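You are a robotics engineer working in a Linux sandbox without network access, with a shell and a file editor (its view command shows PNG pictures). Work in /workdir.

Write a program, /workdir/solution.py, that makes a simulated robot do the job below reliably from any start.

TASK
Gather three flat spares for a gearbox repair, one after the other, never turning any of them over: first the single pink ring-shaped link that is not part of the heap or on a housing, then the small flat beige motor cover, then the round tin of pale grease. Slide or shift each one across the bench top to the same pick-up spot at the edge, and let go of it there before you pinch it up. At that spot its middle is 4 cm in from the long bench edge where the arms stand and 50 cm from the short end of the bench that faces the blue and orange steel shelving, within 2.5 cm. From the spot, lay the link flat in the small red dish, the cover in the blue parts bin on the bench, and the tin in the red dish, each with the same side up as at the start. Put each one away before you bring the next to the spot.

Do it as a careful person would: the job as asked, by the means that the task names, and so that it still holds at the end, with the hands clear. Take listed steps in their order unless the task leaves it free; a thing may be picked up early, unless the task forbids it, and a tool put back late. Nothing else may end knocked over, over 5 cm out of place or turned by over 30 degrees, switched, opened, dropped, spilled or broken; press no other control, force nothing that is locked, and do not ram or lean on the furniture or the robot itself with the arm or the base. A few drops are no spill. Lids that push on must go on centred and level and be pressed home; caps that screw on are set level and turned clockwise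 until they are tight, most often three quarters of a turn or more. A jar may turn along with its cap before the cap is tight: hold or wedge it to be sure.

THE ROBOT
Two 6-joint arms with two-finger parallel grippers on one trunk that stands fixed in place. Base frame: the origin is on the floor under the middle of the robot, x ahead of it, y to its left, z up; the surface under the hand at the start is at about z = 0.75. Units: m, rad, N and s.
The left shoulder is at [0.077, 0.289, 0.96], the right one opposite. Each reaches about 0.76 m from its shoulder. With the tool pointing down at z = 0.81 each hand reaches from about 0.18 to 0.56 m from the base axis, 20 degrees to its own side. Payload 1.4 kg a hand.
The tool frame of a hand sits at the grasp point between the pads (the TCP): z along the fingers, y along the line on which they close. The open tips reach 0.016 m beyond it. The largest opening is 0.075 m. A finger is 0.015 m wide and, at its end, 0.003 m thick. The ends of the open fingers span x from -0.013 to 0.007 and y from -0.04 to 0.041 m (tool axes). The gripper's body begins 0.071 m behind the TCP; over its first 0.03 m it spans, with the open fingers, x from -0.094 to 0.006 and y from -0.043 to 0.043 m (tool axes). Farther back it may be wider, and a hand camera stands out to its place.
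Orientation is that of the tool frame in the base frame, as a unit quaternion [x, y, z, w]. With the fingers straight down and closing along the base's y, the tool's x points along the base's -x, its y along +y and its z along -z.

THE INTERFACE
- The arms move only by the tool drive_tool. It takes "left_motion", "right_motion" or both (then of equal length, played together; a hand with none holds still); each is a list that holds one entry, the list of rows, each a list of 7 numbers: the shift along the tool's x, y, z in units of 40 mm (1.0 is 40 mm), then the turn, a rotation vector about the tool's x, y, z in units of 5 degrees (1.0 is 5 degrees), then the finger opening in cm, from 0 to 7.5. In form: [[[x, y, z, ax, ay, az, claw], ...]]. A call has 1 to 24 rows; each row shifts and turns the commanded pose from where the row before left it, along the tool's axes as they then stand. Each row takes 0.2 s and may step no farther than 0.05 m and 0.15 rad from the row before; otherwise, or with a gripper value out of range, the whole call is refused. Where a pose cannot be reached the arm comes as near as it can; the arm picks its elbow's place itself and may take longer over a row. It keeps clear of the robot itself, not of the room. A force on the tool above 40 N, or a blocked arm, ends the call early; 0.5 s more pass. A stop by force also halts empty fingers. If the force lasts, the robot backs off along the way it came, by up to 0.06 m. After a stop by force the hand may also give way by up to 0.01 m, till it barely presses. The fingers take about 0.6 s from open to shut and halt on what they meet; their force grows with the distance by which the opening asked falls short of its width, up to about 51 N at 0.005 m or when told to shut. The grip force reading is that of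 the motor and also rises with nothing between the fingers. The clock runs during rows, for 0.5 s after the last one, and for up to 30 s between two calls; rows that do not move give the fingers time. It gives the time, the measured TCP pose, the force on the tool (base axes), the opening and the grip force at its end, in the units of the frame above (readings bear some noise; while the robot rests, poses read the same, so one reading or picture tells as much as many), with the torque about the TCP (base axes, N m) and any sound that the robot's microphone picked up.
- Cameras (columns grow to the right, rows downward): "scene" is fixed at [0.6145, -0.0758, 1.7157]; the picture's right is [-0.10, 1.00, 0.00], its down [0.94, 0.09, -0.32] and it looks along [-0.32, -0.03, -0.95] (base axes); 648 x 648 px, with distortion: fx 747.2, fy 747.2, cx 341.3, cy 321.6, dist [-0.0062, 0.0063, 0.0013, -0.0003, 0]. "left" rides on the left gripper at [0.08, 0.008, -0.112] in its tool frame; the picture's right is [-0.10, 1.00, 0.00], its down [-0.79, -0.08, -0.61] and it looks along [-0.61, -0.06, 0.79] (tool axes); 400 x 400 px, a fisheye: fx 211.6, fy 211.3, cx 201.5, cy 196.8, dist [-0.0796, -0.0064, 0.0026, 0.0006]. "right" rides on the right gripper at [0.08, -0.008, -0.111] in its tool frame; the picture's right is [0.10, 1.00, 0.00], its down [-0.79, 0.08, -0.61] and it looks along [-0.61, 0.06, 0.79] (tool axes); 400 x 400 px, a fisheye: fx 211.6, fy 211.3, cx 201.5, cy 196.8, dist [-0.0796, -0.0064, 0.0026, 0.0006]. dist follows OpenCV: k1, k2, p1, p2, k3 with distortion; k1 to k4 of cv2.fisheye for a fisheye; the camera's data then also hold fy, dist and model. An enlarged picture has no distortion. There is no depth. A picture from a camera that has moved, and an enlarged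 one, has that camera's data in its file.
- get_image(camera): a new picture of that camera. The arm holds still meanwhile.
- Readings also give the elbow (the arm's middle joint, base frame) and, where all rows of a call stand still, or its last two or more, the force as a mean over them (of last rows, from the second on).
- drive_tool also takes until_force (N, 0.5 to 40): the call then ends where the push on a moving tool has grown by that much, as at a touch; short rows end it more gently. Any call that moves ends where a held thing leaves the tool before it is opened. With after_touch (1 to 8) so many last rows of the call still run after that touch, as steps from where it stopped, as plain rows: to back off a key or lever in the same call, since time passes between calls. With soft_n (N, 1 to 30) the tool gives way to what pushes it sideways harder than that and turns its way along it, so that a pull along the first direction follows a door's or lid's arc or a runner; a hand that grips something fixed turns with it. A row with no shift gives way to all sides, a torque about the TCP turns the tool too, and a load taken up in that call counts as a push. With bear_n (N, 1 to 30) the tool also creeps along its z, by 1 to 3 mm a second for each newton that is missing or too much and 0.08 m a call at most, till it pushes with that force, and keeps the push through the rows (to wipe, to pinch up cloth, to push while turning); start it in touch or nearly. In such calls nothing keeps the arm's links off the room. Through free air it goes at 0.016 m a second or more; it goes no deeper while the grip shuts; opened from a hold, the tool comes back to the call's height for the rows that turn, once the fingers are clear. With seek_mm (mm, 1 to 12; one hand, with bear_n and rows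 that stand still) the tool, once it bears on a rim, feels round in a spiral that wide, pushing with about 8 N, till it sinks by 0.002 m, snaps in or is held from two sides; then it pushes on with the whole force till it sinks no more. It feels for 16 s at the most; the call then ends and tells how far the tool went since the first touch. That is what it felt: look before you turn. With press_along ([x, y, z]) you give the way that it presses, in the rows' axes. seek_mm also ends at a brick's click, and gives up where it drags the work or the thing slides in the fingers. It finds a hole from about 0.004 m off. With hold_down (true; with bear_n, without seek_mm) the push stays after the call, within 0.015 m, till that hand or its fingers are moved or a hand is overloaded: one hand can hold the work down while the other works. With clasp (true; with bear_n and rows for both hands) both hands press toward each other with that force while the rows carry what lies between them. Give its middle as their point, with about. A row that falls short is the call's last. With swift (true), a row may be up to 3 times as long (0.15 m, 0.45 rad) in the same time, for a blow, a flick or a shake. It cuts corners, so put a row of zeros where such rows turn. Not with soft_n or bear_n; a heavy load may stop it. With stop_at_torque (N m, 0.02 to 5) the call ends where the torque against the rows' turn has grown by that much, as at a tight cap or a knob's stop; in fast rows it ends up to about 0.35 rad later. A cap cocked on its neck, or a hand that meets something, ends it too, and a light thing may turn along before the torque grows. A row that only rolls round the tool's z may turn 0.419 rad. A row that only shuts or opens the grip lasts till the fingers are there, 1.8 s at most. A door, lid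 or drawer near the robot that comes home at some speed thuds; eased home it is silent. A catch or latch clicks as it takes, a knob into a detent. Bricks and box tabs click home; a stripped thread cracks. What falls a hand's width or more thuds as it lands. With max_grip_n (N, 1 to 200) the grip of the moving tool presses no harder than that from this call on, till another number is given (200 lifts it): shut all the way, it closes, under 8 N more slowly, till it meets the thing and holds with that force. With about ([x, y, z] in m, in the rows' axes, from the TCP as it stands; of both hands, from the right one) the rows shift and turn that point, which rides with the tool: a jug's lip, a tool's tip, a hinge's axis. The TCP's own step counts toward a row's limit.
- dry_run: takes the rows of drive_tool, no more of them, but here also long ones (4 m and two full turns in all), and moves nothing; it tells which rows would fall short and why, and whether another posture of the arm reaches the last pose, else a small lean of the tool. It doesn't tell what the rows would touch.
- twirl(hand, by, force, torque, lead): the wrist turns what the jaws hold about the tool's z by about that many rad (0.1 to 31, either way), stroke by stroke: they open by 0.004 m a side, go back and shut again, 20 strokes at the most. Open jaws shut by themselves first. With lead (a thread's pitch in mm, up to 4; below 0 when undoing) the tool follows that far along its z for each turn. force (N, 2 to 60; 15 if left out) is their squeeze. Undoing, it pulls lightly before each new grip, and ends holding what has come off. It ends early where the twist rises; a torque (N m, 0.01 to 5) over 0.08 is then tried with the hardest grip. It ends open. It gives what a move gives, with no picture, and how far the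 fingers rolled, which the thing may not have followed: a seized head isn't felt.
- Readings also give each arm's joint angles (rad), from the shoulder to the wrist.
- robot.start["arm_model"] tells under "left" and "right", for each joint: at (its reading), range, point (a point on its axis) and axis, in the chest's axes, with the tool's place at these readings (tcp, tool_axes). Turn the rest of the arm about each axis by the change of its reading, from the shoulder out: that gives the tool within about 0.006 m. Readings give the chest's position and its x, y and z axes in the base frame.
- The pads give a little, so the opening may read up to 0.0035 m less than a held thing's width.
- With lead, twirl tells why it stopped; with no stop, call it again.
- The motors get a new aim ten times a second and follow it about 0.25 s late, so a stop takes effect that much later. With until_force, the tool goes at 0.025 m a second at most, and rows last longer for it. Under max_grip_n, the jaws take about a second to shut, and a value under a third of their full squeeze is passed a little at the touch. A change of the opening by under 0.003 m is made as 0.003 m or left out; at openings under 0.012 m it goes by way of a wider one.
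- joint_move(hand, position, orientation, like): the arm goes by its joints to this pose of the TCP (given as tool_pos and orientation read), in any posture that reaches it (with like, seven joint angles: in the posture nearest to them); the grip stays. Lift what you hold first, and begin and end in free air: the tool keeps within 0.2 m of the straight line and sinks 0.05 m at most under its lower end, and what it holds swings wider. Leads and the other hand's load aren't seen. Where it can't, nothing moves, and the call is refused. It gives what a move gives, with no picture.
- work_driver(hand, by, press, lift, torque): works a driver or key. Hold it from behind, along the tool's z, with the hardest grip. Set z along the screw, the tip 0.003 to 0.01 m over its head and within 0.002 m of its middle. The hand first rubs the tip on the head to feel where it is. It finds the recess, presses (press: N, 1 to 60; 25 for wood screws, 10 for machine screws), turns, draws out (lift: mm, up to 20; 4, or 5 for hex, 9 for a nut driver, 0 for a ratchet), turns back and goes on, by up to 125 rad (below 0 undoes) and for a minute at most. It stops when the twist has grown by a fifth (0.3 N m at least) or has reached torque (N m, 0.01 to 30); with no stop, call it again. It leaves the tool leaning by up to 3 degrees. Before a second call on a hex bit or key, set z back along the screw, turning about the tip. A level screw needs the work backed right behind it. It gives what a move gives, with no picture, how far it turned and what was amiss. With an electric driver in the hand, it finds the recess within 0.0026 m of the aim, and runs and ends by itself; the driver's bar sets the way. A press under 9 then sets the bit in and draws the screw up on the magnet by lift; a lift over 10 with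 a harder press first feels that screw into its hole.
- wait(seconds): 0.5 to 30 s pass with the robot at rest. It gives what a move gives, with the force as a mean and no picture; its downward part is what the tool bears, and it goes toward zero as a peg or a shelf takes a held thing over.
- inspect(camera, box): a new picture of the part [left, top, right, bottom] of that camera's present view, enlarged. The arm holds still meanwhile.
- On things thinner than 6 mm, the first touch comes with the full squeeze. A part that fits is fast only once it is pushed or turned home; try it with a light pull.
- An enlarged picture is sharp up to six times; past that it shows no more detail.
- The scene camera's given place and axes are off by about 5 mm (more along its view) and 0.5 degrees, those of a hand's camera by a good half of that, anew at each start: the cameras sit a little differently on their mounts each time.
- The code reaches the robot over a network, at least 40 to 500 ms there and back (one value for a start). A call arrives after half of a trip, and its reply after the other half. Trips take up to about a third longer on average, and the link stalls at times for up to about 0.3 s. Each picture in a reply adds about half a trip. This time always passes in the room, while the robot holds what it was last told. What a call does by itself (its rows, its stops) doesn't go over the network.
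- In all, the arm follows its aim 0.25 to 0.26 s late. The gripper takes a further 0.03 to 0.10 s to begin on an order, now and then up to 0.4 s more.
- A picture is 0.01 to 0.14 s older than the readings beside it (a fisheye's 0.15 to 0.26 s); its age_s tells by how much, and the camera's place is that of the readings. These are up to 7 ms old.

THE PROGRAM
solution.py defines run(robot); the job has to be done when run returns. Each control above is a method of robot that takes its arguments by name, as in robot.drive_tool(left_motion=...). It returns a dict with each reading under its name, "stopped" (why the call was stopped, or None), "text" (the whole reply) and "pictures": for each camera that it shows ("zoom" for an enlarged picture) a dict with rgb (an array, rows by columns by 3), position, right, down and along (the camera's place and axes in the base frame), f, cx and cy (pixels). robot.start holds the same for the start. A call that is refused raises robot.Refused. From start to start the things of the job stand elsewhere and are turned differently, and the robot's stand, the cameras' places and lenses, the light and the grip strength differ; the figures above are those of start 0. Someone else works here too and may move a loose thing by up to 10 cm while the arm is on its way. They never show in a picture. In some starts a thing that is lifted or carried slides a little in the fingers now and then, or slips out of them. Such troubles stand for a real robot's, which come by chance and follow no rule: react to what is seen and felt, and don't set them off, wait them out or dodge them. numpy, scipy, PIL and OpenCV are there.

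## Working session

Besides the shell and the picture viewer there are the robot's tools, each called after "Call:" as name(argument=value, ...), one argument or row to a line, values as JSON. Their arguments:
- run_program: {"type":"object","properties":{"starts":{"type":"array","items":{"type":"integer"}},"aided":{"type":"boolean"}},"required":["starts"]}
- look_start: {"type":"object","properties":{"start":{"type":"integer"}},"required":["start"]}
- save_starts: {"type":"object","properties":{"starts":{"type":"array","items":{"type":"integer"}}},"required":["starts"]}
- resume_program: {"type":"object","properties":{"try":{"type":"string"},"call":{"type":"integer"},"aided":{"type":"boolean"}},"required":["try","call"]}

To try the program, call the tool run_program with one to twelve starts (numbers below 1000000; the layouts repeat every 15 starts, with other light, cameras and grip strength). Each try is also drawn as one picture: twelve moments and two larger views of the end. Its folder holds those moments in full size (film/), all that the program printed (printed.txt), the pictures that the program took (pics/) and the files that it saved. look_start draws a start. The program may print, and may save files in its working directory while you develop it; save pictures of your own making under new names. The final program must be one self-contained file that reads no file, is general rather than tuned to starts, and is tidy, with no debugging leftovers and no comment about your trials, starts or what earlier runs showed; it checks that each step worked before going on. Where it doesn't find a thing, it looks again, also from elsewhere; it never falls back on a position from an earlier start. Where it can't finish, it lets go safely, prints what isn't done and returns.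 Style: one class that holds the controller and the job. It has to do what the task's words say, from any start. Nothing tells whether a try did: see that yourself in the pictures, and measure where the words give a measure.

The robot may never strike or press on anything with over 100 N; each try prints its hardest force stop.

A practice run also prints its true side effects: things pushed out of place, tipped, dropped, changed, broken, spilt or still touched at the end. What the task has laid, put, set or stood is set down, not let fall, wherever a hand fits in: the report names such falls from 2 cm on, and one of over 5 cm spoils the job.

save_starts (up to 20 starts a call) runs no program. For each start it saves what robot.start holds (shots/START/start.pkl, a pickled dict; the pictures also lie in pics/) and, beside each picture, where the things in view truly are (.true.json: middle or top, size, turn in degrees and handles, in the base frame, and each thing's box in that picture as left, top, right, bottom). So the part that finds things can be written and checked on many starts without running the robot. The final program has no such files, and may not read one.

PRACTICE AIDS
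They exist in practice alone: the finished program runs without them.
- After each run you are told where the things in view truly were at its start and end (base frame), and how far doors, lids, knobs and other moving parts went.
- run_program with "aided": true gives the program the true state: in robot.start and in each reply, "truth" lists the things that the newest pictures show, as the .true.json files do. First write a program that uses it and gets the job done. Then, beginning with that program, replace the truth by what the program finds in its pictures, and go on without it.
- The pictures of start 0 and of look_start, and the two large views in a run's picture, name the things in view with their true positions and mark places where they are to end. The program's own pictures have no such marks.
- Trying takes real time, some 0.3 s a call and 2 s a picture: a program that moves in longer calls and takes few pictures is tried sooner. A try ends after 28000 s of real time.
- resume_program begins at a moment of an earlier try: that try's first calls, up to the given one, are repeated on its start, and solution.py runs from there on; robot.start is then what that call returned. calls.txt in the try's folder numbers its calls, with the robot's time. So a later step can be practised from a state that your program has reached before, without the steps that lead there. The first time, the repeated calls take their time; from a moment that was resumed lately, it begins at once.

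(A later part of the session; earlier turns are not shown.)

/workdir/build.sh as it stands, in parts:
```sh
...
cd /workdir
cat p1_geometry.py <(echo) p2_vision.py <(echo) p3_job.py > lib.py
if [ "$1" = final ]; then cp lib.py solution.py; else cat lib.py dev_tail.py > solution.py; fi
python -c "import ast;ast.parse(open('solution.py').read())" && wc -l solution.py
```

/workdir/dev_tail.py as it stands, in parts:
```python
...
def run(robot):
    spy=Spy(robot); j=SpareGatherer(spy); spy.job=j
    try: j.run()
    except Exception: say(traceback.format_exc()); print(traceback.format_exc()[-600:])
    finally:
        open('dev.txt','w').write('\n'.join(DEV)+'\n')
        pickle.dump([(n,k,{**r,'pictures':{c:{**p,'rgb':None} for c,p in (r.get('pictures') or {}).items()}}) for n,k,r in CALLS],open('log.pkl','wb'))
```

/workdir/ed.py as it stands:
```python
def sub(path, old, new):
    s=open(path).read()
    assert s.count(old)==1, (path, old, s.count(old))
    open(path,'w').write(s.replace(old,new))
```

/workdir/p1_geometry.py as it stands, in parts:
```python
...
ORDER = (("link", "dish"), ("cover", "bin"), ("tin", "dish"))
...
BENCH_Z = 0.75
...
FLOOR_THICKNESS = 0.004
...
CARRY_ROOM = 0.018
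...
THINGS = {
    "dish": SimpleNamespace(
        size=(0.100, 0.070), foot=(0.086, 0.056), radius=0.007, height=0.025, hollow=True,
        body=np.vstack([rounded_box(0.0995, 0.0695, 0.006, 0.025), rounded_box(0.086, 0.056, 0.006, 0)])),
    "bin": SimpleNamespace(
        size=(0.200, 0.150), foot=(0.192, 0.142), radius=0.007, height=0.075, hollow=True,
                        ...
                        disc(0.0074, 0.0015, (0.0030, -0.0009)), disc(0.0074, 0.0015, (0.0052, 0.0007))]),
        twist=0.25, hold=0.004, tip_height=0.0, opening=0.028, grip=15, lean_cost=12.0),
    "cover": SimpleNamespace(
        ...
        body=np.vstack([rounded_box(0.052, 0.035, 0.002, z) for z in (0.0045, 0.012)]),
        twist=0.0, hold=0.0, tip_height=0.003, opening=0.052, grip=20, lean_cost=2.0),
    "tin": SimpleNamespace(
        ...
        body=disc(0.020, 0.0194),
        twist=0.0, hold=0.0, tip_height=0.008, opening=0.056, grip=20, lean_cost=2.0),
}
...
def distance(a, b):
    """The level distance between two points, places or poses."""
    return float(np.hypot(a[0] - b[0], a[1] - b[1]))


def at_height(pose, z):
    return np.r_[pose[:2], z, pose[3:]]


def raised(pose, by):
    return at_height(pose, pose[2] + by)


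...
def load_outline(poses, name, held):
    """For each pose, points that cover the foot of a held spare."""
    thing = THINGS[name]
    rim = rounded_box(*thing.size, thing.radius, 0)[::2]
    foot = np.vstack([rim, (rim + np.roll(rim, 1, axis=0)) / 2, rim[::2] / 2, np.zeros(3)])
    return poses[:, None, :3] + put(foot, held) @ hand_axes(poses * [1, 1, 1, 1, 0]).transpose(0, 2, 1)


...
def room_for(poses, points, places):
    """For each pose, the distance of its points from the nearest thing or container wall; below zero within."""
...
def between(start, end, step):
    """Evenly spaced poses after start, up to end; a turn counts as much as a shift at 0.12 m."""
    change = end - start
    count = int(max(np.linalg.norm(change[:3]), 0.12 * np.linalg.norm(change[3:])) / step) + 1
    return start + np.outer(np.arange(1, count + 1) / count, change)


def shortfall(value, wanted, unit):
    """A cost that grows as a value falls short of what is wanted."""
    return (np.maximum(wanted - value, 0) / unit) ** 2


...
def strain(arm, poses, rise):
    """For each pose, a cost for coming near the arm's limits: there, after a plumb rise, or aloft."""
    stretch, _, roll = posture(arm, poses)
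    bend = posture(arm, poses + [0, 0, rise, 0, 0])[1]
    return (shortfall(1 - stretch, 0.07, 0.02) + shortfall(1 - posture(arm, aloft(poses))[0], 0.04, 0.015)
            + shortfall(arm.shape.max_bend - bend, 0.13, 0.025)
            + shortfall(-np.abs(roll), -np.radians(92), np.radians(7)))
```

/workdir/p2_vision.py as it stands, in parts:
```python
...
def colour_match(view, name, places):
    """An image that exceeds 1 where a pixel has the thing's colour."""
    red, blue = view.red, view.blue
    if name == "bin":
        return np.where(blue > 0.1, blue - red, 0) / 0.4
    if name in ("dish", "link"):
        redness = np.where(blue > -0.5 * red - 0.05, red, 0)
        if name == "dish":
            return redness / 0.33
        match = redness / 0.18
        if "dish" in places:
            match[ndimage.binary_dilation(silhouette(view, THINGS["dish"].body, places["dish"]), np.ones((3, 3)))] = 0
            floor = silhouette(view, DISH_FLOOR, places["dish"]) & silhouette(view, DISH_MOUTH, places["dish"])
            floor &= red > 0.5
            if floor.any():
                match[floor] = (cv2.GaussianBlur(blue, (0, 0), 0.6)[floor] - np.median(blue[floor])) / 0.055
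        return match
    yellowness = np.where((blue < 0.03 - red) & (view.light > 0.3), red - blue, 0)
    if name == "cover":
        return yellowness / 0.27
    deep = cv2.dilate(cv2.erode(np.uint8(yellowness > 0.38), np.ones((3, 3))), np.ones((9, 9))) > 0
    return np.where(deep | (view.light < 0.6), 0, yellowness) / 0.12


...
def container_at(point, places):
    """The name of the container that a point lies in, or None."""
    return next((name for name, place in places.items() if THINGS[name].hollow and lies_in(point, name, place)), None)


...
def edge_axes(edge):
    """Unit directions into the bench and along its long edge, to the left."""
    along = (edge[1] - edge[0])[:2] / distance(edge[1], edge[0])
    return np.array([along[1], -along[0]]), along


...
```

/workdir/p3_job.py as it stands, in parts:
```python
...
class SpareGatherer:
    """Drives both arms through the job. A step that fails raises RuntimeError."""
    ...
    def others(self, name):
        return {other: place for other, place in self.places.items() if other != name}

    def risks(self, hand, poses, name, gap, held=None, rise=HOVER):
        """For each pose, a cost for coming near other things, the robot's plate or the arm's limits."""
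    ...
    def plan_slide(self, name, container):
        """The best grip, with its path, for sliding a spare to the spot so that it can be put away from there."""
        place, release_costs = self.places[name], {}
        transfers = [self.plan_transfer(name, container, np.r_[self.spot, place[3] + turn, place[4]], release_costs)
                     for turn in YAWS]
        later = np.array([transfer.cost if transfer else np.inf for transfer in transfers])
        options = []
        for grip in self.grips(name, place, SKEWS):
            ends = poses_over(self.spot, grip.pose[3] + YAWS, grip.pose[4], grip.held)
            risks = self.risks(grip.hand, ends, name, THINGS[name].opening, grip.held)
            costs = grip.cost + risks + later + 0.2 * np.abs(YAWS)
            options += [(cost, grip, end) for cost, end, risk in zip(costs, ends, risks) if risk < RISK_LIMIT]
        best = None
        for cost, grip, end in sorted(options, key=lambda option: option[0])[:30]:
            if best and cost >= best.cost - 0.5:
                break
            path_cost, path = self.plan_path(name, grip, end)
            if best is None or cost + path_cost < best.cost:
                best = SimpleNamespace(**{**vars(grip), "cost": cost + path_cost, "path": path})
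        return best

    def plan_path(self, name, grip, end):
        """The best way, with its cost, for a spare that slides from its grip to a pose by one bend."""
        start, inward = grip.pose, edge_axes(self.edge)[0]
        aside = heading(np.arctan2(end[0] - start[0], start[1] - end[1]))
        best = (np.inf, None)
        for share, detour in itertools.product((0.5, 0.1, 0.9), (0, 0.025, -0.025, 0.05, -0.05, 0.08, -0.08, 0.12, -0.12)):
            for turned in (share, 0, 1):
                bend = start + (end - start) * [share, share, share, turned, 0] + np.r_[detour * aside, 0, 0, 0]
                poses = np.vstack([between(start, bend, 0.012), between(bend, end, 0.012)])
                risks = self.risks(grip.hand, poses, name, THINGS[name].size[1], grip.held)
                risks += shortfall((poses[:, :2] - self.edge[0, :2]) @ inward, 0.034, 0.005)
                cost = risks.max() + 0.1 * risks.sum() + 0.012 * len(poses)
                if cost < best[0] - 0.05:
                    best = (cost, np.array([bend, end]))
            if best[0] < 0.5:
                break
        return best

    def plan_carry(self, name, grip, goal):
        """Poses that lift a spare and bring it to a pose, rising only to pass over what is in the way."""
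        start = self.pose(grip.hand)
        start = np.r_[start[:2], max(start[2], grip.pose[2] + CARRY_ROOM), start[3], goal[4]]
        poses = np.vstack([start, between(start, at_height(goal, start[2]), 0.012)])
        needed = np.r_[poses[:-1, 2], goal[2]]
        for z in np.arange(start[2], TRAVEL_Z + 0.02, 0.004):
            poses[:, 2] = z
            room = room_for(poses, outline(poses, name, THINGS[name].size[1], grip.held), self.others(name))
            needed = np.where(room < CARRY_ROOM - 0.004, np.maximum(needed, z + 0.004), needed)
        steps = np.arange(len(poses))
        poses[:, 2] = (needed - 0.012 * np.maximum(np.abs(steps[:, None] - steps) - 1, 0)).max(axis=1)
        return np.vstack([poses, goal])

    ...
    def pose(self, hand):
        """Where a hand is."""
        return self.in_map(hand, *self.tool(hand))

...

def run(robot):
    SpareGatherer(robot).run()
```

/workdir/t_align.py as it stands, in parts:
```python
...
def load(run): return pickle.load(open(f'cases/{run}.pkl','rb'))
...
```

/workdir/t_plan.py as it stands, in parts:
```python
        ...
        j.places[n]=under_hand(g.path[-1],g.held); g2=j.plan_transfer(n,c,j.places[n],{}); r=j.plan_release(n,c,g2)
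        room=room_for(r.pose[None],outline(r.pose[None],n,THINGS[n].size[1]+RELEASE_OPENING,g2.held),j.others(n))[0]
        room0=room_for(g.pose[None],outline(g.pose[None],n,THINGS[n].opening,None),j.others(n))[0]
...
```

```bash
cd /workdir && python - <<'EOF'
from ed import sub
sub('p1_geometry.py','opening=0.028, grip=15,','opening=0.028, grip=4,')
sub('p1_geometry.py','opening=0.052, grip=20,','opening=0.052, grip=6,')
sub('p1_geometry.py','opening=0.056, grip=20,','opening=0.056, grip=7,')
sub('p2_vision.py','deep | (view.light < 0.6)','deep | (view.light < 0.4)')
sub('p3_job.py','''            path_cost, path = self.plan_path(name, grip, end)
''','''            path_cost, path = self.plan_path(
                grip.pose, end, lambda poses: self.risks(grip.hand, poses, name, THINGS[name].size[1], grip.held))
''')
sub('p3_job.py','''    def plan_path(self, name, grip, end):
        """The best way, with its cost, for a spare that slides from its grip to a pose by one bend."""
        start, inward = grip.pose, edge_axes(self.edge)[0]
        aside''','''    def plan_path(self, start, end, risks_at):
        """The best way over the bench from one pose to another by one bend: its cost, the bend and the end."""
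        inward = edge_axes(self.edge)[0]
        aside''')
sub('p3_job.py','''                risks = self.risks(grip.hand, poses, name, THINGS[name].size[1], grip.held)
                risks += shortfall((poses[:, :2] - self.edge[0, :2]) @ inward, 0.034, 0.005)
                cost = risks.max() + 0.1 * risks.sum() + 0.012 * len(poses)
                if cost < best[0] - 0.05:
''','''                risks = risks_at(poses) + shortfall((poses[:, :2] - self.edge[0, :2]) @ inward, 0.034, 0.005)
                cost = risks.max() + 0.1 * risks.sum() + 0.012 * len(poses)
                if best[1] is None or cost < best[0] - 0.05:
''')
sub('p3_job.py','''        """Poses that lift a spare and bring it to a pose, rising only to pass over what is in the way."""
        start = self.pose(grip.hand)
        start = np.r_[start[:2], max(start[2], grip.pose[2] + CARRY_ROOM), start[3], goal[4]]
        poses = np.vstack([start, between(start, at_height(goal, start[2]), 0.012)])
''','''        """Poses that bring a spare to a pose, low and over bare bench, rising only over what is in the way."""
        start = self.pose(grip.hand)
        start = np.r_[start[:2], max(start[2], grip.pose[2] + CARRY_ROOM), start[3], goal[4]]
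        bystanders = {other: place for other, place in self.others(name).items()
                      if container_at(place, self.places) != dict(ORDER)[name]}

        def risks_at(poses):
            shadow = load_outline(poses, name, grip.held) * [1, 1, 0] + [0, 0, BENCH_Z]
            return strain(self.arms[grip.hand], poses, 0) + shortfall(room_for(poses, shadow, bystanders), 0.03, 0.02)

        bend, end = self.plan_path(start, at_height(goal, start[2]), risks_at)[1]
        poses = np.vstack([start, between(start, bend, 0.012), between(bend, end, 0.012)])
''')
# dev logging of views for offline tests
sub('dev_tail.py','''def run(robot):
''','''VIEWS=[]
_mk=make_view
def make_view(p):
    v=_mk(p); v.call=len(CALLS)-1; return v
_note=SpareGatherer.note
def note(j,v,n,*a):
    VIEWS.append(('note',v.call,n,v.position,v.axes,dict(j.places),dict(TRUE))); return _note(j,v,n,*a)
SpareGatherer.note=note
_fc=fit_camera
def fit_camera(v,pivot,places,edge,spread):
    VIEWS.append(('fit',v.call,(pivot,edge,spread),v.position,v.axes,dict(places),dict(TRUE))); return _fc(v,pivot,places,edge,spread)
def run(robot):
''')
sub('dev_tail.py','''        open('dev.txt','w')''','''        pickle.dump(VIEWS,open('views.pkl','wb'))
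        open('dev.txt','w')''')
sub('t_plan.py','''        room=room_for(r.pose[None]''','''        g2.pose=g2.pose; j.pose=lambda h,p=g2.pose:p; path=j.plan_carry(n,g2,raised(r.pose,THINGS[c].height+CARRY_ROOM-FLOOR_THICKNESS))
        sh=load_outline(path,n,g2.held)*[1,1,0]+[0,0,BENCH_Z]; clear=room_for(path,sh,{o:p for o,p in j.others(n).items() if container_at(p,j.places)!=c}).min()
        print(f'      carry len {np.linalg.norm(np.diff(path[:,:2],axis=0),axis=1).sum()*1000:.0f} vs {distance(path[0],path[-1])*1000:.0f} clear {clear*1000:.0f} strain {strain(j.arms[g2.hand],path,0).max():.1f} z {path[:,2].max()*1000:.0f}')
        room=room_for(r.pose[None]''')
EOF
./build.sh dev; (python t_plan.py 0 8 > /tmp/a.txt 2>&1 & python t_plan.py 8 15 > /tmp/b.txt 2>&1; wait; cat /tmp/a.txt /tmp/b.txt | grep -v "^   [a-z]" | cut -c1-100 | paste - - - - | sed 's/  */ /g' | sed 's/{.*}//' )
```

```text
1287 solution.py
0 spot [ 0.3 -0.1] 	 carry len 194 vs 194 clear 47 strain 0.0 z 795	 carry len 269 vs 269 clear 50 strain 0.2 z 847	 carry len 226 vs 226 clear 50 strain 0.0 z 804
1 spot [ 0.3 -0.05] 	 carry len 244 vs 184 clear 32 strain 0.1 z 795	 carry len 256 vs 256 clear 50 strain 0.6 z 846	 carry len 194 vs 194 clear 50 strain 0.0 z 803
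2 spot [ 0.35 -0.05] 	 carry len 256 vs 217 clear 21 strain 0.8 z 794	 carry len 300 vs 300 clear 50 strain 1.8 z 848	 carry len 243 vs 243 clear 50 strain 0.0 z 803
3 spot [ 0.25 -0.1 ] 	 carry len 200 vs 200 clear 50 strain 0.0 z 793	 carry len 272 vs 272 clear 50 strain 1.2 z 847	 carry len 171 vs 171 clear 50 strain 0.6 z 802
4 spot [ 0.25 -0.05] 	 carry len 234 vs 171 clear 19 strain 0.0 z 793	 carry len 313 vs 313 clear 50 strain 0.0 z 847	 carry len 199 vs 199 clear 50 strain 0.7 z 802
5 spot [0.25 0. ] 	 carry len 237 vs 237 clear 31 strain 0.0 z 794	 carry len 307 vs 307 clear 50 strain 0.4 z 847	 carry len 205 vs 205 clear 50 strain 0.1 z 801
6 spot [0.35 0. ] 	 carry len 201 vs 194 clear 27 strain 0.0 z 795	 carry len 266 vs 266 clear 50 strain 2.1 z 848	 carry len 229 vs 229 clear 50 strain 0.0 z 804
7 spot [ 0.3 -0.05] 	 carry len 218 vs 213 clear 37 strain 0.0 z 794	 carry len 288 vs 288 clear 50 strain 1.8 z 848	 carry len 244 vs 244 clear 50 strain 0.0 z 803
8 spot [ 0.25 -0.05] 	 carry len 296 vs 296 clear 48 strain 0.0 z 794	 carry len 246 vs 246 clear 50 strain 1.1 z 846	 carry len 264 vs 264 clear 50 strain 0.1 z 802
9 spot [0.3 0. ] 	 carry len 203 vs 203 clear 50 strain 0.0 z 794	 carry len 279 vs 279 clear 50 strain 3.8 z 848	 carry len 216 vs 216 clear 50 strain 0.0 z 804
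10 spot [ 0.25 -0.1 ] 	 carry len 214 vs 214 clear 50 strain 0.0 z 794	 carry len 278 vs 278 clear 50 strain 0.0 z 846	 carry len 234 vs 234 clear 50 strain 0.0 z 803
11 spot [ 0.3 -0.1] 	 carry len 292 vs 275 clear 29 strain 0.0 z 795	 carry len 279 vs 279 clear 50 strain 2.0 z 847	 carry len 247 vs 247 clear 50 strain 0.0 z 803
12 spot [ 0.25 -0.05] 	 carry len 180 vs 180 clear 50 strain 0.0 z 793	 carry len 340 vs 340 clear 50 strain 0.0 z 848	 carry len 206 vs 206 clear 50 strain 0.1 z 802
13 spot [ 0.3 -0.05] 	 carry len 254 vs 249 clear 28 strain 0.0 z 794	 carry len 306 vs 306 clear 50 strain 0.0 z 847	 carry len 223 vs 223 clear 50 strain 0.0 z 803
14 spot [ 0.25 -0.05] 	 carry len 218 vs 193 clear 24 strain 0.0 z 793	 carry len 373 vs 373 clear 50 strain 3.2 z 848	 carry len 223 vs 223 clear 50 strain 0.0 z 801
```

```bash
cd /workdir && cat > summ.py <<'EOF'
"""summ.py RUNDIR... : judge aided runs from the truth in their logs"""
import sys, pickle, re, numpy as np
NAME={'crank link':'link','motor cover':'cover','grease tin':'tin','reject dish':'dish','pin bin':'bin'}
REST={'link':.752,'cover':.756,'tin':.760}
for run in sys.argv[1:]:
    L=pickle.load(open(run+'/log.pkl','rb')); dev=open(run+'/dev.txt').read().split('\n')
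    T={}; H=[]; spot=None; first={}
    for n,k,r in L:
        for t in r.get('truth') or []:
            if t['name'] in NAME and 'centre' in t:
                T[NAME[t['name']]]=np.r_[t['centre'],t.get('yaw',0),t.get('tilt',0)]; first.setdefault(NAME[t['name']],T[NAME[t['name']]])
            if 'strip' in t['name']: spot=np.array([t['top'][0]-.095,t['top'][1]-.35])
        H.append(dict(T))
    phase=None; call=0; segs=[]
    for line in dev:
        m=re.match(r'    (\d+) ',line)
        if m:
            call=int(m.group(1))
            if segs: segs[-1]['end']=call
        elif line.startswith('== slide_to_spot') or line.startswith('== put_away'): segs.append(dict(kind=line.split()[1],name=line.split()[2],start=call,end=call,rel=None,pinch=None,bad=''))
        elif line.startswith('== release') and segs and segs[-1]['rel'] is None: segs[-1]['rel']=call
        elif line.startswith('== withdraw') and segs and 'stop' not in segs[-1]: segs[-1]['stop']=call
        elif line.startswith('  !! slide_to') or line.startswith('  !! put_away'): segs[-1]['bad']=line[5:].split(' ',1)[1][:70]
    out=[]
    for s in segs:
        n=s['name']; ks=[k for k in range(s['start'],s.get('stop',s['end'])+1) if n in H[k]]; a=np.array([H[k][n] for k in ks])
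        if s['bad']: out.append(f"  {s['kind'][:3]} {n} @{s['start']} !! {s['bad']} -> {np.round(a[-1][:3]*1000)} t{a[-1][4]:.0f}"); continue
        if s['kind'].startswith('slide'):
            out.append(f"  sli {n} err {np.linalg.norm(a[-1,:2]-spot)*1000 if spot is not None else -1:.0f} lift {(a[:,2].max()-REST[n])*1000:.0f} tilt {a[:,4].max():.0f}")
        else:
            b=H[s['rel']+1][n]; out.append(f"  put {n} drop {(b[2]-a[-1,2])*1000:.0f} z {a[-1,2]*1000:.0f} t{a[-1,4]:.0f}/{a[:,4].max():.0f}")
    def loc(n,c):
        d=T[n][:2]-T[c][:2]; y=np.radians(T[c][3]); return f'{n} {(d[0]*np.cos(y)+d[1]*np.sin(y))*1000:.0f},{(d[1]*np.cos(y)-d[0]*np.sin(y))*1000:.0f},z{T[n][2]*1000:.0f},t{T[n][4]:.0f}'
    F=max(np.linalg.norm(r[h+'_wrist_force']) for n,k,r in L for h in('left','right') if h+'_wrist_force' in r)
    print(run.split('/')[-1],f't{[r for n,k,r in L if "time_s" in r][-1]["time_s"]:.0f} F{F:.0f} |',loc('link','dish'),loc('cover','bin'),loc('tin','dish'),'| moved',*[f'{c} {np.linalg.norm(T[c][:2]-first[c][:2])*1000:.0f}/{T[c][3]-first[c][3]:.0f}' for c in('dish','bin')],'SHORT' if any('SHORT' in l for l in dev) else '')
    print('   '+''.join(o if '!!' not in o else '\n   '+o+'\n   ' for o in out))
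EOF
python summ.py runs/013_start*
```

```text
013_start2 t354 F10 | link -23,4,z756,t0 cover -19,-9,z760,t0 tin 17,-3,z764,t0 | moved dish 0/0 bin 0/0 
     sli link err 9 lift 0 tilt 2
     put link @57 !! the left hand stopped (stopped in row 10 (left hand): the held thing l -> [ 319. -101.  752.] t0
     sli link err 5 lift 1 tilt 3  put link drop 14 z 756 t0/2  sli cover err 7 lift 1 tilt 1  put cover drop 1 z 760 t0/3  sli tin err 10 lift 0 tilt 1  put tin drop 1 z 764 t0/2
013_start3 t341 F14 | link -26,1,z756,t0 cover 1,-50,z760,t0 tin 7,-5,z764,t0 | moved dish 3/-1 bin 0/0 
     sli link err 7 lift 0 tilt 2  put link drop 1 z 756 t0/1  sli cover err 5 lift 1 tilt 2  put cover drop 1 z 760 t0/1
     sli tin @186 !! the hand's camera does not see it -> [289.  94. 760.] t0
     sli tin err 6 lift 1 tilt 3
     put tin @238 !! the hand's camera does not see it -> [ 252. -106.  760.] t0
     put tin drop 0 z 764 t0/1
013_start4 t318 F12 | link -20,1,z756,t0 cover 0,-27,z760,t0 tin 17,-3,z764,t0 | moved dish 0/-1 bin 0/0 
     sli link err 11 lift 2 tilt 2  sli link err 5 lift 2 tilt 0  put link drop 9 z 756 t0/1  sli cover err 1 lift 1 tilt 2  put cover drop 1 z 760 t0/1  sli tin err 5 lift 1 tilt 3  put tin drop 0 z 764 t0/3
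```

Call:
run_program(
  starts=[8,9,10,11,12,13,14,2],
  aided=true,
)

```text
start 8: the program ran to its end; ended at 380 s after 322 calls; force stops 0; side effects: none; picture: runs/015_start8/film.png
truly, at the start (base frame, m): crank link middle [0.37, -0.091, 0.752], turned -95.0 degrees; bare bench strip top [0.345, 0.3, 0.75], turned 90.0 degrees; reject dish top [0.455, 0.132, 0.754], turned 29.0 degrees; motor cover middle [0.265, 0.083, 0.756], turned 77.0 degrees; pin bin top [0.511, -0.14, 0.754], turned -84.0 degrees; grease tin middle [0.312, 0.195, 0.76], turned 73.0 degrees; reject dish middle [0.455, 0.132, 0.762], turned 29.0 degrees; pin bin middle [0.511, -0.14, 0.787], turned -84.0 degrees; marker pen middle [0.61, 0.03, 0.759], turned 102.0 degrees; rubber stamp middle [0.65, -0.32, 0.789], turned -180.0 degrees
truly, at the end (base frame, m): crank link middle [0.48, 0.139, 0.756], turned -89.0 degrees; bare bench strip top [0.345, 0.3, 0.75], turned 90.0 degrees; reject dish top [0.458, 0.131, 0.754], turned 29.0 degrees; motor cover middle [0.486, -0.145, 0.76], turned 5.0 degrees; pin bin top [0.511, -0.14, 0.754], turned -84.0 degrees; grease tin middle [0.449, 0.127, 0.764], turned 43.0 degrees; bare housing middle [0.561, 0.446, 0.761], turned 81.0 degrees; ink pad middle [0.575, -0.425, 0.758], turned 90.0 degrees
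Trouble with the link: it is not between the fingers.
Trouble with the link: it is not between the fingers.
Trouble with the cover: it is no longer at the spot.
The link lies in the dish.
The cover lies in the bin.
The tin lies in the dish.

start 9: the program ran to its end; ended at 377 s after 292 calls; force stops 0; side effects: none; picture: runs/015_start9/film.png
truly, at the start (base frame, m): crank link middle [0.45, 0.001, 0.752], turned 6.0 degrees; bare bench strip top [0.395, 0.35, 0.75], turned 90.0 degrees; reject dish top [0.493, 0.095, 0.754], turned 114.0 degrees; motor cover middle [0.403, 0.184, 0.756], turned 95.0 degrees; pin bin top [0.603, -0.123, 0.754], turned -106.0 degrees; grease tin middle [0.396, 0.282, 0.76], turned 78.0 degrees; reject dish middle [0.493, 0.095, 0.762], turned 114.0 degrees; marker pen middle [0.66, 0.08, 0.759], turned 102.0 degrees; ink pad middle [0.625, -0.375, 0.758], turned 90.0 degrees
truly, at the end (base frame, m): crank link middle [0.504, 0.072, 0.756], turned 176.0 degrees; bare bench strip top [0.395, 0.35, 0.75], turned 90.0 degrees; reject dish top [0.492, 0.098, 0.754], turned 113.0 degrees; motor cover middle [0.556, -0.11, 0.76], turned -1.0 degrees; pin bin top [0.603, -0.123, 0.754], turned -106.0 degrees; grease tin middle [0.49, 0.109, 0.764], turned -148.0 degrees; bare housing middle [0.611, 0.496, 0.761], turned 81.0 degrees
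truly, parts that move: zero key slides from 0 (shut) to 2 (open) mm: -0 at the start, -0 to -0 on the way, -0 at the end; count key slides from 0 (shut) to 2 (open) mm: -0 at the start, -0 to -0 on the way, -0 at the end; contact arm turns from -4 (shut) to 100 (open) degrees: 100 at the start, 100 to 100 on the way, 100 at the end
Trouble with the link: the right hand is held up.
The link lies in the dish.
The cover lies in the bin.
The tin lies in the dish.

start 10: the program ran to its end; ended at 421 s after 278 calls; force stops 0; side effects: link on the floor; picture: runs/015_start10/film.png
truly, at the start (base frame, m): crank link middle [0.344, -0.167, 0.752], turned -48.0 degrees; bare bench strip top [0.345, 0.25, 0.75], turned 90.0 degrees; reject dish top [0.471, -0.06, 0.754], turned -33.0 degrees; motor cover middle [0.262, 0.037, 0.756], turned 87.0 degrees; pin bin top [0.509, -0.246, 0.754], turned -80.0 degrees; grease tin middle [0.325, 0.059, 0.76], turned 105.0 degrees; pin bin middle [0.509, -0.246, 0.787], turned -80.0 degrees; reject dish middle [0.471, -0.06, 0.762], turned -33.0 degrees; marker pen middle [0.61, -0.02, 0.759], turned 102.0 degrees; rubber stamp middle [0.65, -0.37, 0.789], turned -180.0 degrees; ink pad middle [0.575, -0.475, 0.758], turned 90.0 degrees
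truly, at the end (base frame, m): crank link middle [0.123, -0.374, 0.001], turned -46.0 degrees; bare bench strip top [0.345, 0.25, 0.75], turned 90.0 degrees; reject dish top [0.471, -0.06, 0.754], turned -33.0 degrees; motor cover middle [0.262, 0.037, 0.756], turned 87.0 degrees; pin bin top [0.509, -0.246, 0.754], turned -80.0 degrees; grease tin middle [0.325, 0.059, 0.76], turned 105.0 degrees; pin bin middle [0.509, -0.246, 0.787], turned -80.0 degrees; bare housing middle [0.561, 0.396, 0.761], turned 81.0 degrees; ink pad middle [0.575, -0.475, 0.758], turned 90.0 degrees; bare housing middle [0.559, 0.647, 0.761], turned 94.0 degrees; screw tray middle [0.615, 0.525, 0.758], turned 93.0 degrees
Trouble with the link: the fingers do not hold it.
Trouble with the link: the fingers do not hold it.
Trouble with the link: the link cannot be seen.
Trouble with the link: the link cannot be seen.
Trouble with the link: the link cannot be seen.
Trouble with the link: the link cannot be seen.
Trouble with the link: the link cannot be seen.
Trouble with the link: the link cannot be seen.
Trouble with the link: the link cannot be seen.
Trouble with the link: the link cannot be seen.
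Trouble with the link: the link cannot be seen.
Cannot go on: the link did not get into the dish.
The link is NOT put away in the dish.
The cover is NOT put away in the bin.
The tin is NOT put away in the dish.

start 11: the program ran to its end; ended at 298 s after 247 calls; force stops 0; side effects: none; picture: runs/015_start11/film.png
truly, at the start (base frame, m): crank link middle [0.442, -0.117, 0.752], turned -162.0 degrees; bare bench strip top [0.395, 0.25, 0.75], turned 90.0 degrees; reject dish top [0.505, 0.048, 0.754], turned -85.0 degrees; motor cover middle [0.412, -0.05, 0.756], turned 125.0 degrees; pin bin top [0.594, -0.228, 0.754], turned 75.0 degrees; grease tin middle [0.39, 0.17, 0.76], turned 144.0 degrees; reject dish middle [0.505, 0.048, 0.762], turned -85.0 degrees; pin bin middle [0.594, -0.228, 0.787], turned 75.0 degrees; marker pen middle [0.66, -0.02, 0.759], turned 102.0 degrees; rubber stamp middle [0.7, -0.37, 0.789], turned -180.0 degrees
truly, at the end (base frame, m): crank link middle [0.513, 0.075, 0.756], turned -23.0 degrees; bare bench strip top [0.395, 0.25, 0.75], turned 90.0 degrees; reject dish top [0.505, 0.048, 0.754], turned -85.0 degrees; motor cover middle [0.553, -0.22, 0.76], turned -16.0 degrees; pin bin top [0.594, -0.228, 0.754], turned 75.0 degrees; grease tin middle [0.511, 0.035, 0.764], turned -161.0 degrees; bare housing middle [0.611, 0.396, 0.761], turned 81.0 degrees
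truly, parts that move: zero key slides from 0 (shut) to 2 (open) mm: -0 at the start, -0 to -0 on the way, -0 at the end; count key slides from 0 (shut) to 2 (open) mm: -0 at the start, -0 to -0 on the way, -0 at the end; contact arm turns from -4 (shut) to 100 (open) degrees: 100 at the start, 100 to 100 on the way, 100 at the end
The link lies in the dish.
The cover lies in the bin.
The tin lies in the dish.

start 12: the program ran to its end; ended at 408 s after 293 calls; force stops 0; side effects: none; picture: runs/015_start12/film.png
truly, at the start (base frame, m): crank link middle [0.371, -0.095, 0.752], turned 133.0 degrees; bare bench strip top [0.345, 0.3, 0.75], turned 90.0 degrees; reject dish top [0.437, 0.015, 0.754], turned -114.0 degrees; motor cover middle [0.256, 0.061, 0.756], turned 7.0 degrees; pin bin top [0.508, -0.232, 0.754], turned 170.0 degrees; grease tin middle [0.248, 0.144, 0.76], turned 68.0 degrees; reject dish middle [0.437, 0.015, 0.762], turned -114.0 degrees; pin bin middle [0.508, -0.232, 0.787], turned 170.0 degrees; marker pen middle [0.61, 0.03, 0.759], turned 102.0 degrees; rubber stamp middle [0.65, -0.32, 0.789], turned -180.0 degrees
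truly, at the end (base frame, m): crank link middle [0.425, -0.005, 0.756], turned 128.0 degrees; bare bench strip top [0.345, 0.3, 0.75], turned 90.0 degrees; reject dish top [0.437, 0.015, 0.754], turned -114.0 degrees; motor cover middle [0.505, -0.281, 0.76], turned 80.0 degrees; pin bin top [0.508, -0.232, 0.754], turned 170.0 degrees; grease tin middle [0.443, 0.026, 0.764], turned 9.0 degrees; pin bin middle [0.508, -0.232, 0.787], turned 170.0 degrees; bare housing middle [0.561, 0.446, 0.761], turned 81.0 degrees; ink pad middle [0.575, -0.425, 0.758], turned 90.0 degrees
truly, parts that move: count key slides from 0 (shut) to 2 (open) mm: -0 at the start, -0 to -0 on the way, -0 at the end; contact arm turns from -4 (shut) to 100 (open) degrees: 100 at the start, 100 to 100 on the way, 100 at the end; zero key slides from 0 (shut) to 2 (open) mm: -0 at the start, -0 to -0 on the way, -0 at the end
Trouble with the tin: the right hand stopped (stopped in row 8 (right hand): the held thing left the tool; the commanded pose is now the measured one).
The link lies in the dish.
The cover lies in the bin.
The tin lies in the dish.

start 13: the program ran to its end; ended at 349 s after 286 calls; force stops 0; side effects: none; picture: runs/015_start13/film.png
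truly, at the start (base frame, m): crank link middle [0.448, -0.118, 0.752], turned -78.0 degrees; bare bench strip top [0.395, 0.3, 0.75], turned 90.0 degrees; reject dish top [0.487, 0.082, 0.754], turned 94.0 degrees; motor cover middle [0.344, 0.058, 0.756], turned -20.0 degrees; pin bin top [0.555, -0.238, 0.754], turned 178.0 degrees; grease tin middle [0.329, 0.127, 0.76], turned -96.0 degrees; reject dish middle [0.487, 0.082, 0.762], turned 94.0 degrees; pin bin middle [0.555, -0.238, 0.787], turned 178.0 degrees
truly, at the end (base frame, m): crank link middle [0.49, 0.106, 0.756], turned -25.0 degrees; bare bench strip top [0.395, 0.3, 0.75], turned 90.0 degrees; reject dish top [0.488, 0.082, 0.754], turned 94.0 degrees; motor cover middle [0.542, -0.264, 0.76], turned 178.0 degrees; pin bin top [0.555, -0.239, 0.754], turned 178.0 degrees; grease tin middle [0.494, 0.068, 0.764], turned 19.0 degrees; bare housing middle [0.611, 0.446, 0.761], turned 81.0 degrees; pin bin middle [0.555, -0.239, 0.787], turned 178.0 degrees
truly, parts that move: count key slides from 0 (shut) to 2 (open) mm: -0 at the start, -0 to -0 on the way, -0 at the end; zero key slides from 0 (shut) to 2 (open) mm: -0 at the start, -0 to -0 on the way, -0 at the end; contact arm turns from -4 (shut) to 100 (open) degrees: 100 at the start, 100 to 100 on the way, 100 at the end
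Trouble with the link: it is no longer at the spot.
Trouble with the link: it is not between the fingers.
The link lies in the dish.
The cover lies in the bin.
The tin lies in the dish.

start 14: the program ran to its end; ended at 327 s after 249 calls; force stops 0; side effects: none; picture: runs/015_start14/film.png
truly, at the start (base frame, m): crank link middle [0.386, -0.169, 0.752], turned 74.0 degrees; bare bench strip top [0.345, 0.3, 0.75], turned 90.0 degrees; reject dish top [0.433, 0.063, 0.754], turned -98.0 degrees; motor cover middle [0.305, 0.011, 0.756], turned 8.0 degrees; grease tin middle [0.323, 0.121, 0.76], turned 136.0 degrees; reject dish middle [0.433, 0.063, 0.762], turned -98.0 degrees; pin bin middle [0.606, -0.186, 0.787], turned -177.0 degrees; marker pen middle [0.61, 0.03, 0.759], turned 102.0 degrees; rubber stamp middle [0.65, -0.32, 0.789], turned -180.0 degrees; ink pad middle [0.575, -0.425, 0.758], turned 90.0 degrees
truly, at the end (base frame, m): crank link middle [0.429, 0.037, 0.756], turned 145.0 degrees; bare bench strip top [0.345, 0.3, 0.75], turned 90.0 degrees; reject dish top [0.433, 0.063, 0.754], turned -98.0 degrees; motor cover middle [0.587, -0.223, 0.76], turned 3.0 degrees; pin bin top [0.606, -0.186, 0.754], turned -177.0 degrees; grease tin middle [0.436, 0.072, 0.764], turned 178.0 degrees; bare housing middle [0.561, 0.446, 0.761], turned 81.0 degrees; ink pad middle [0.575, -0.425, 0.758], turned 90.0 degrees; screw tray middle [0.615, 0.575, 0.758], turned 93.0 degrees; bare housing middle [0.559, 0.697, 0.761], turned 94.0 degrees
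truly, parts that move: count key slides from 0 (shut) to 2 (open) mm: -0 at the start, -0 to -0 on the way, -0 at the end; zero key slides from 0 (shut) to 2 (open) mm: -0 at the start, -0 to -0 on the way, -0 at the end; contact arm turns from -4 (shut) to 100 (open) degrees: 100 at the start, 100 to 100 on the way, 100 at the end
The link lies in the dish.
The cover lies in the bin.
The tin lies in the dish.

start 2: the program ran to its end; ended at 284 s after 239 calls; force stops 0; side effects: none; picture: runs/015_start2/film.png
truly, at the start (base frame, m): crank link middle [0.466, -0.074, 0.752], turned -53.0 degrees; bare bench strip top [0.445, 0.3, 0.75], turned 90.0 degrees; reject dish top [0.535, 0.091, 0.754], turned 3.0 degrees; motor cover middle [0.383, 0.01, 0.756], turned -143.0 degrees; pin bin top [0.606, -0.209, 0.754], turned 1.0 degrees; grease tin middle [0.385, 0.112, 0.76], turned -42.0 degrees; reject dish middle [0.535, 0.091, 0.762], turned 3.0 degrees; pin bin middle [0.606, -0.209, 0.787], turned 1.0 degrees
truly, at the end (base frame, m): crank link middle [0.51, 0.092, 0.756], turned 64.0 degrees; bare bench strip top [0.445, 0.3, 0.75], turned 90.0 degrees; reject dish top [0.535, 0.091, 0.754], turned 3.0 degrees; motor cover middle [0.584, -0.228, 0.76], turned -179.0 degrees; pin bin top [0.606, -0.209, 0.754], turned 1.0 degrees; grease tin middle [0.551, 0.09, 0.764], turned -47.0 degrees
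truly, parts that move: zero key slides from 0 (shut) to 2 (open) mm: -0 at the start, -0 to -0 on the way, -0 at the end; count key slides from 0 (shut) to 2 (open) mm: -0 at the start, -0 to -0 on the way, -0 at the end; contact arm turns from -4 (shut) to 100 (open) degrees: 100 at the start, 100 to 100 on the way, 100 at the end
The link lies in the dish.
The cover lies in the bin.
The tin lies in the dish.
```

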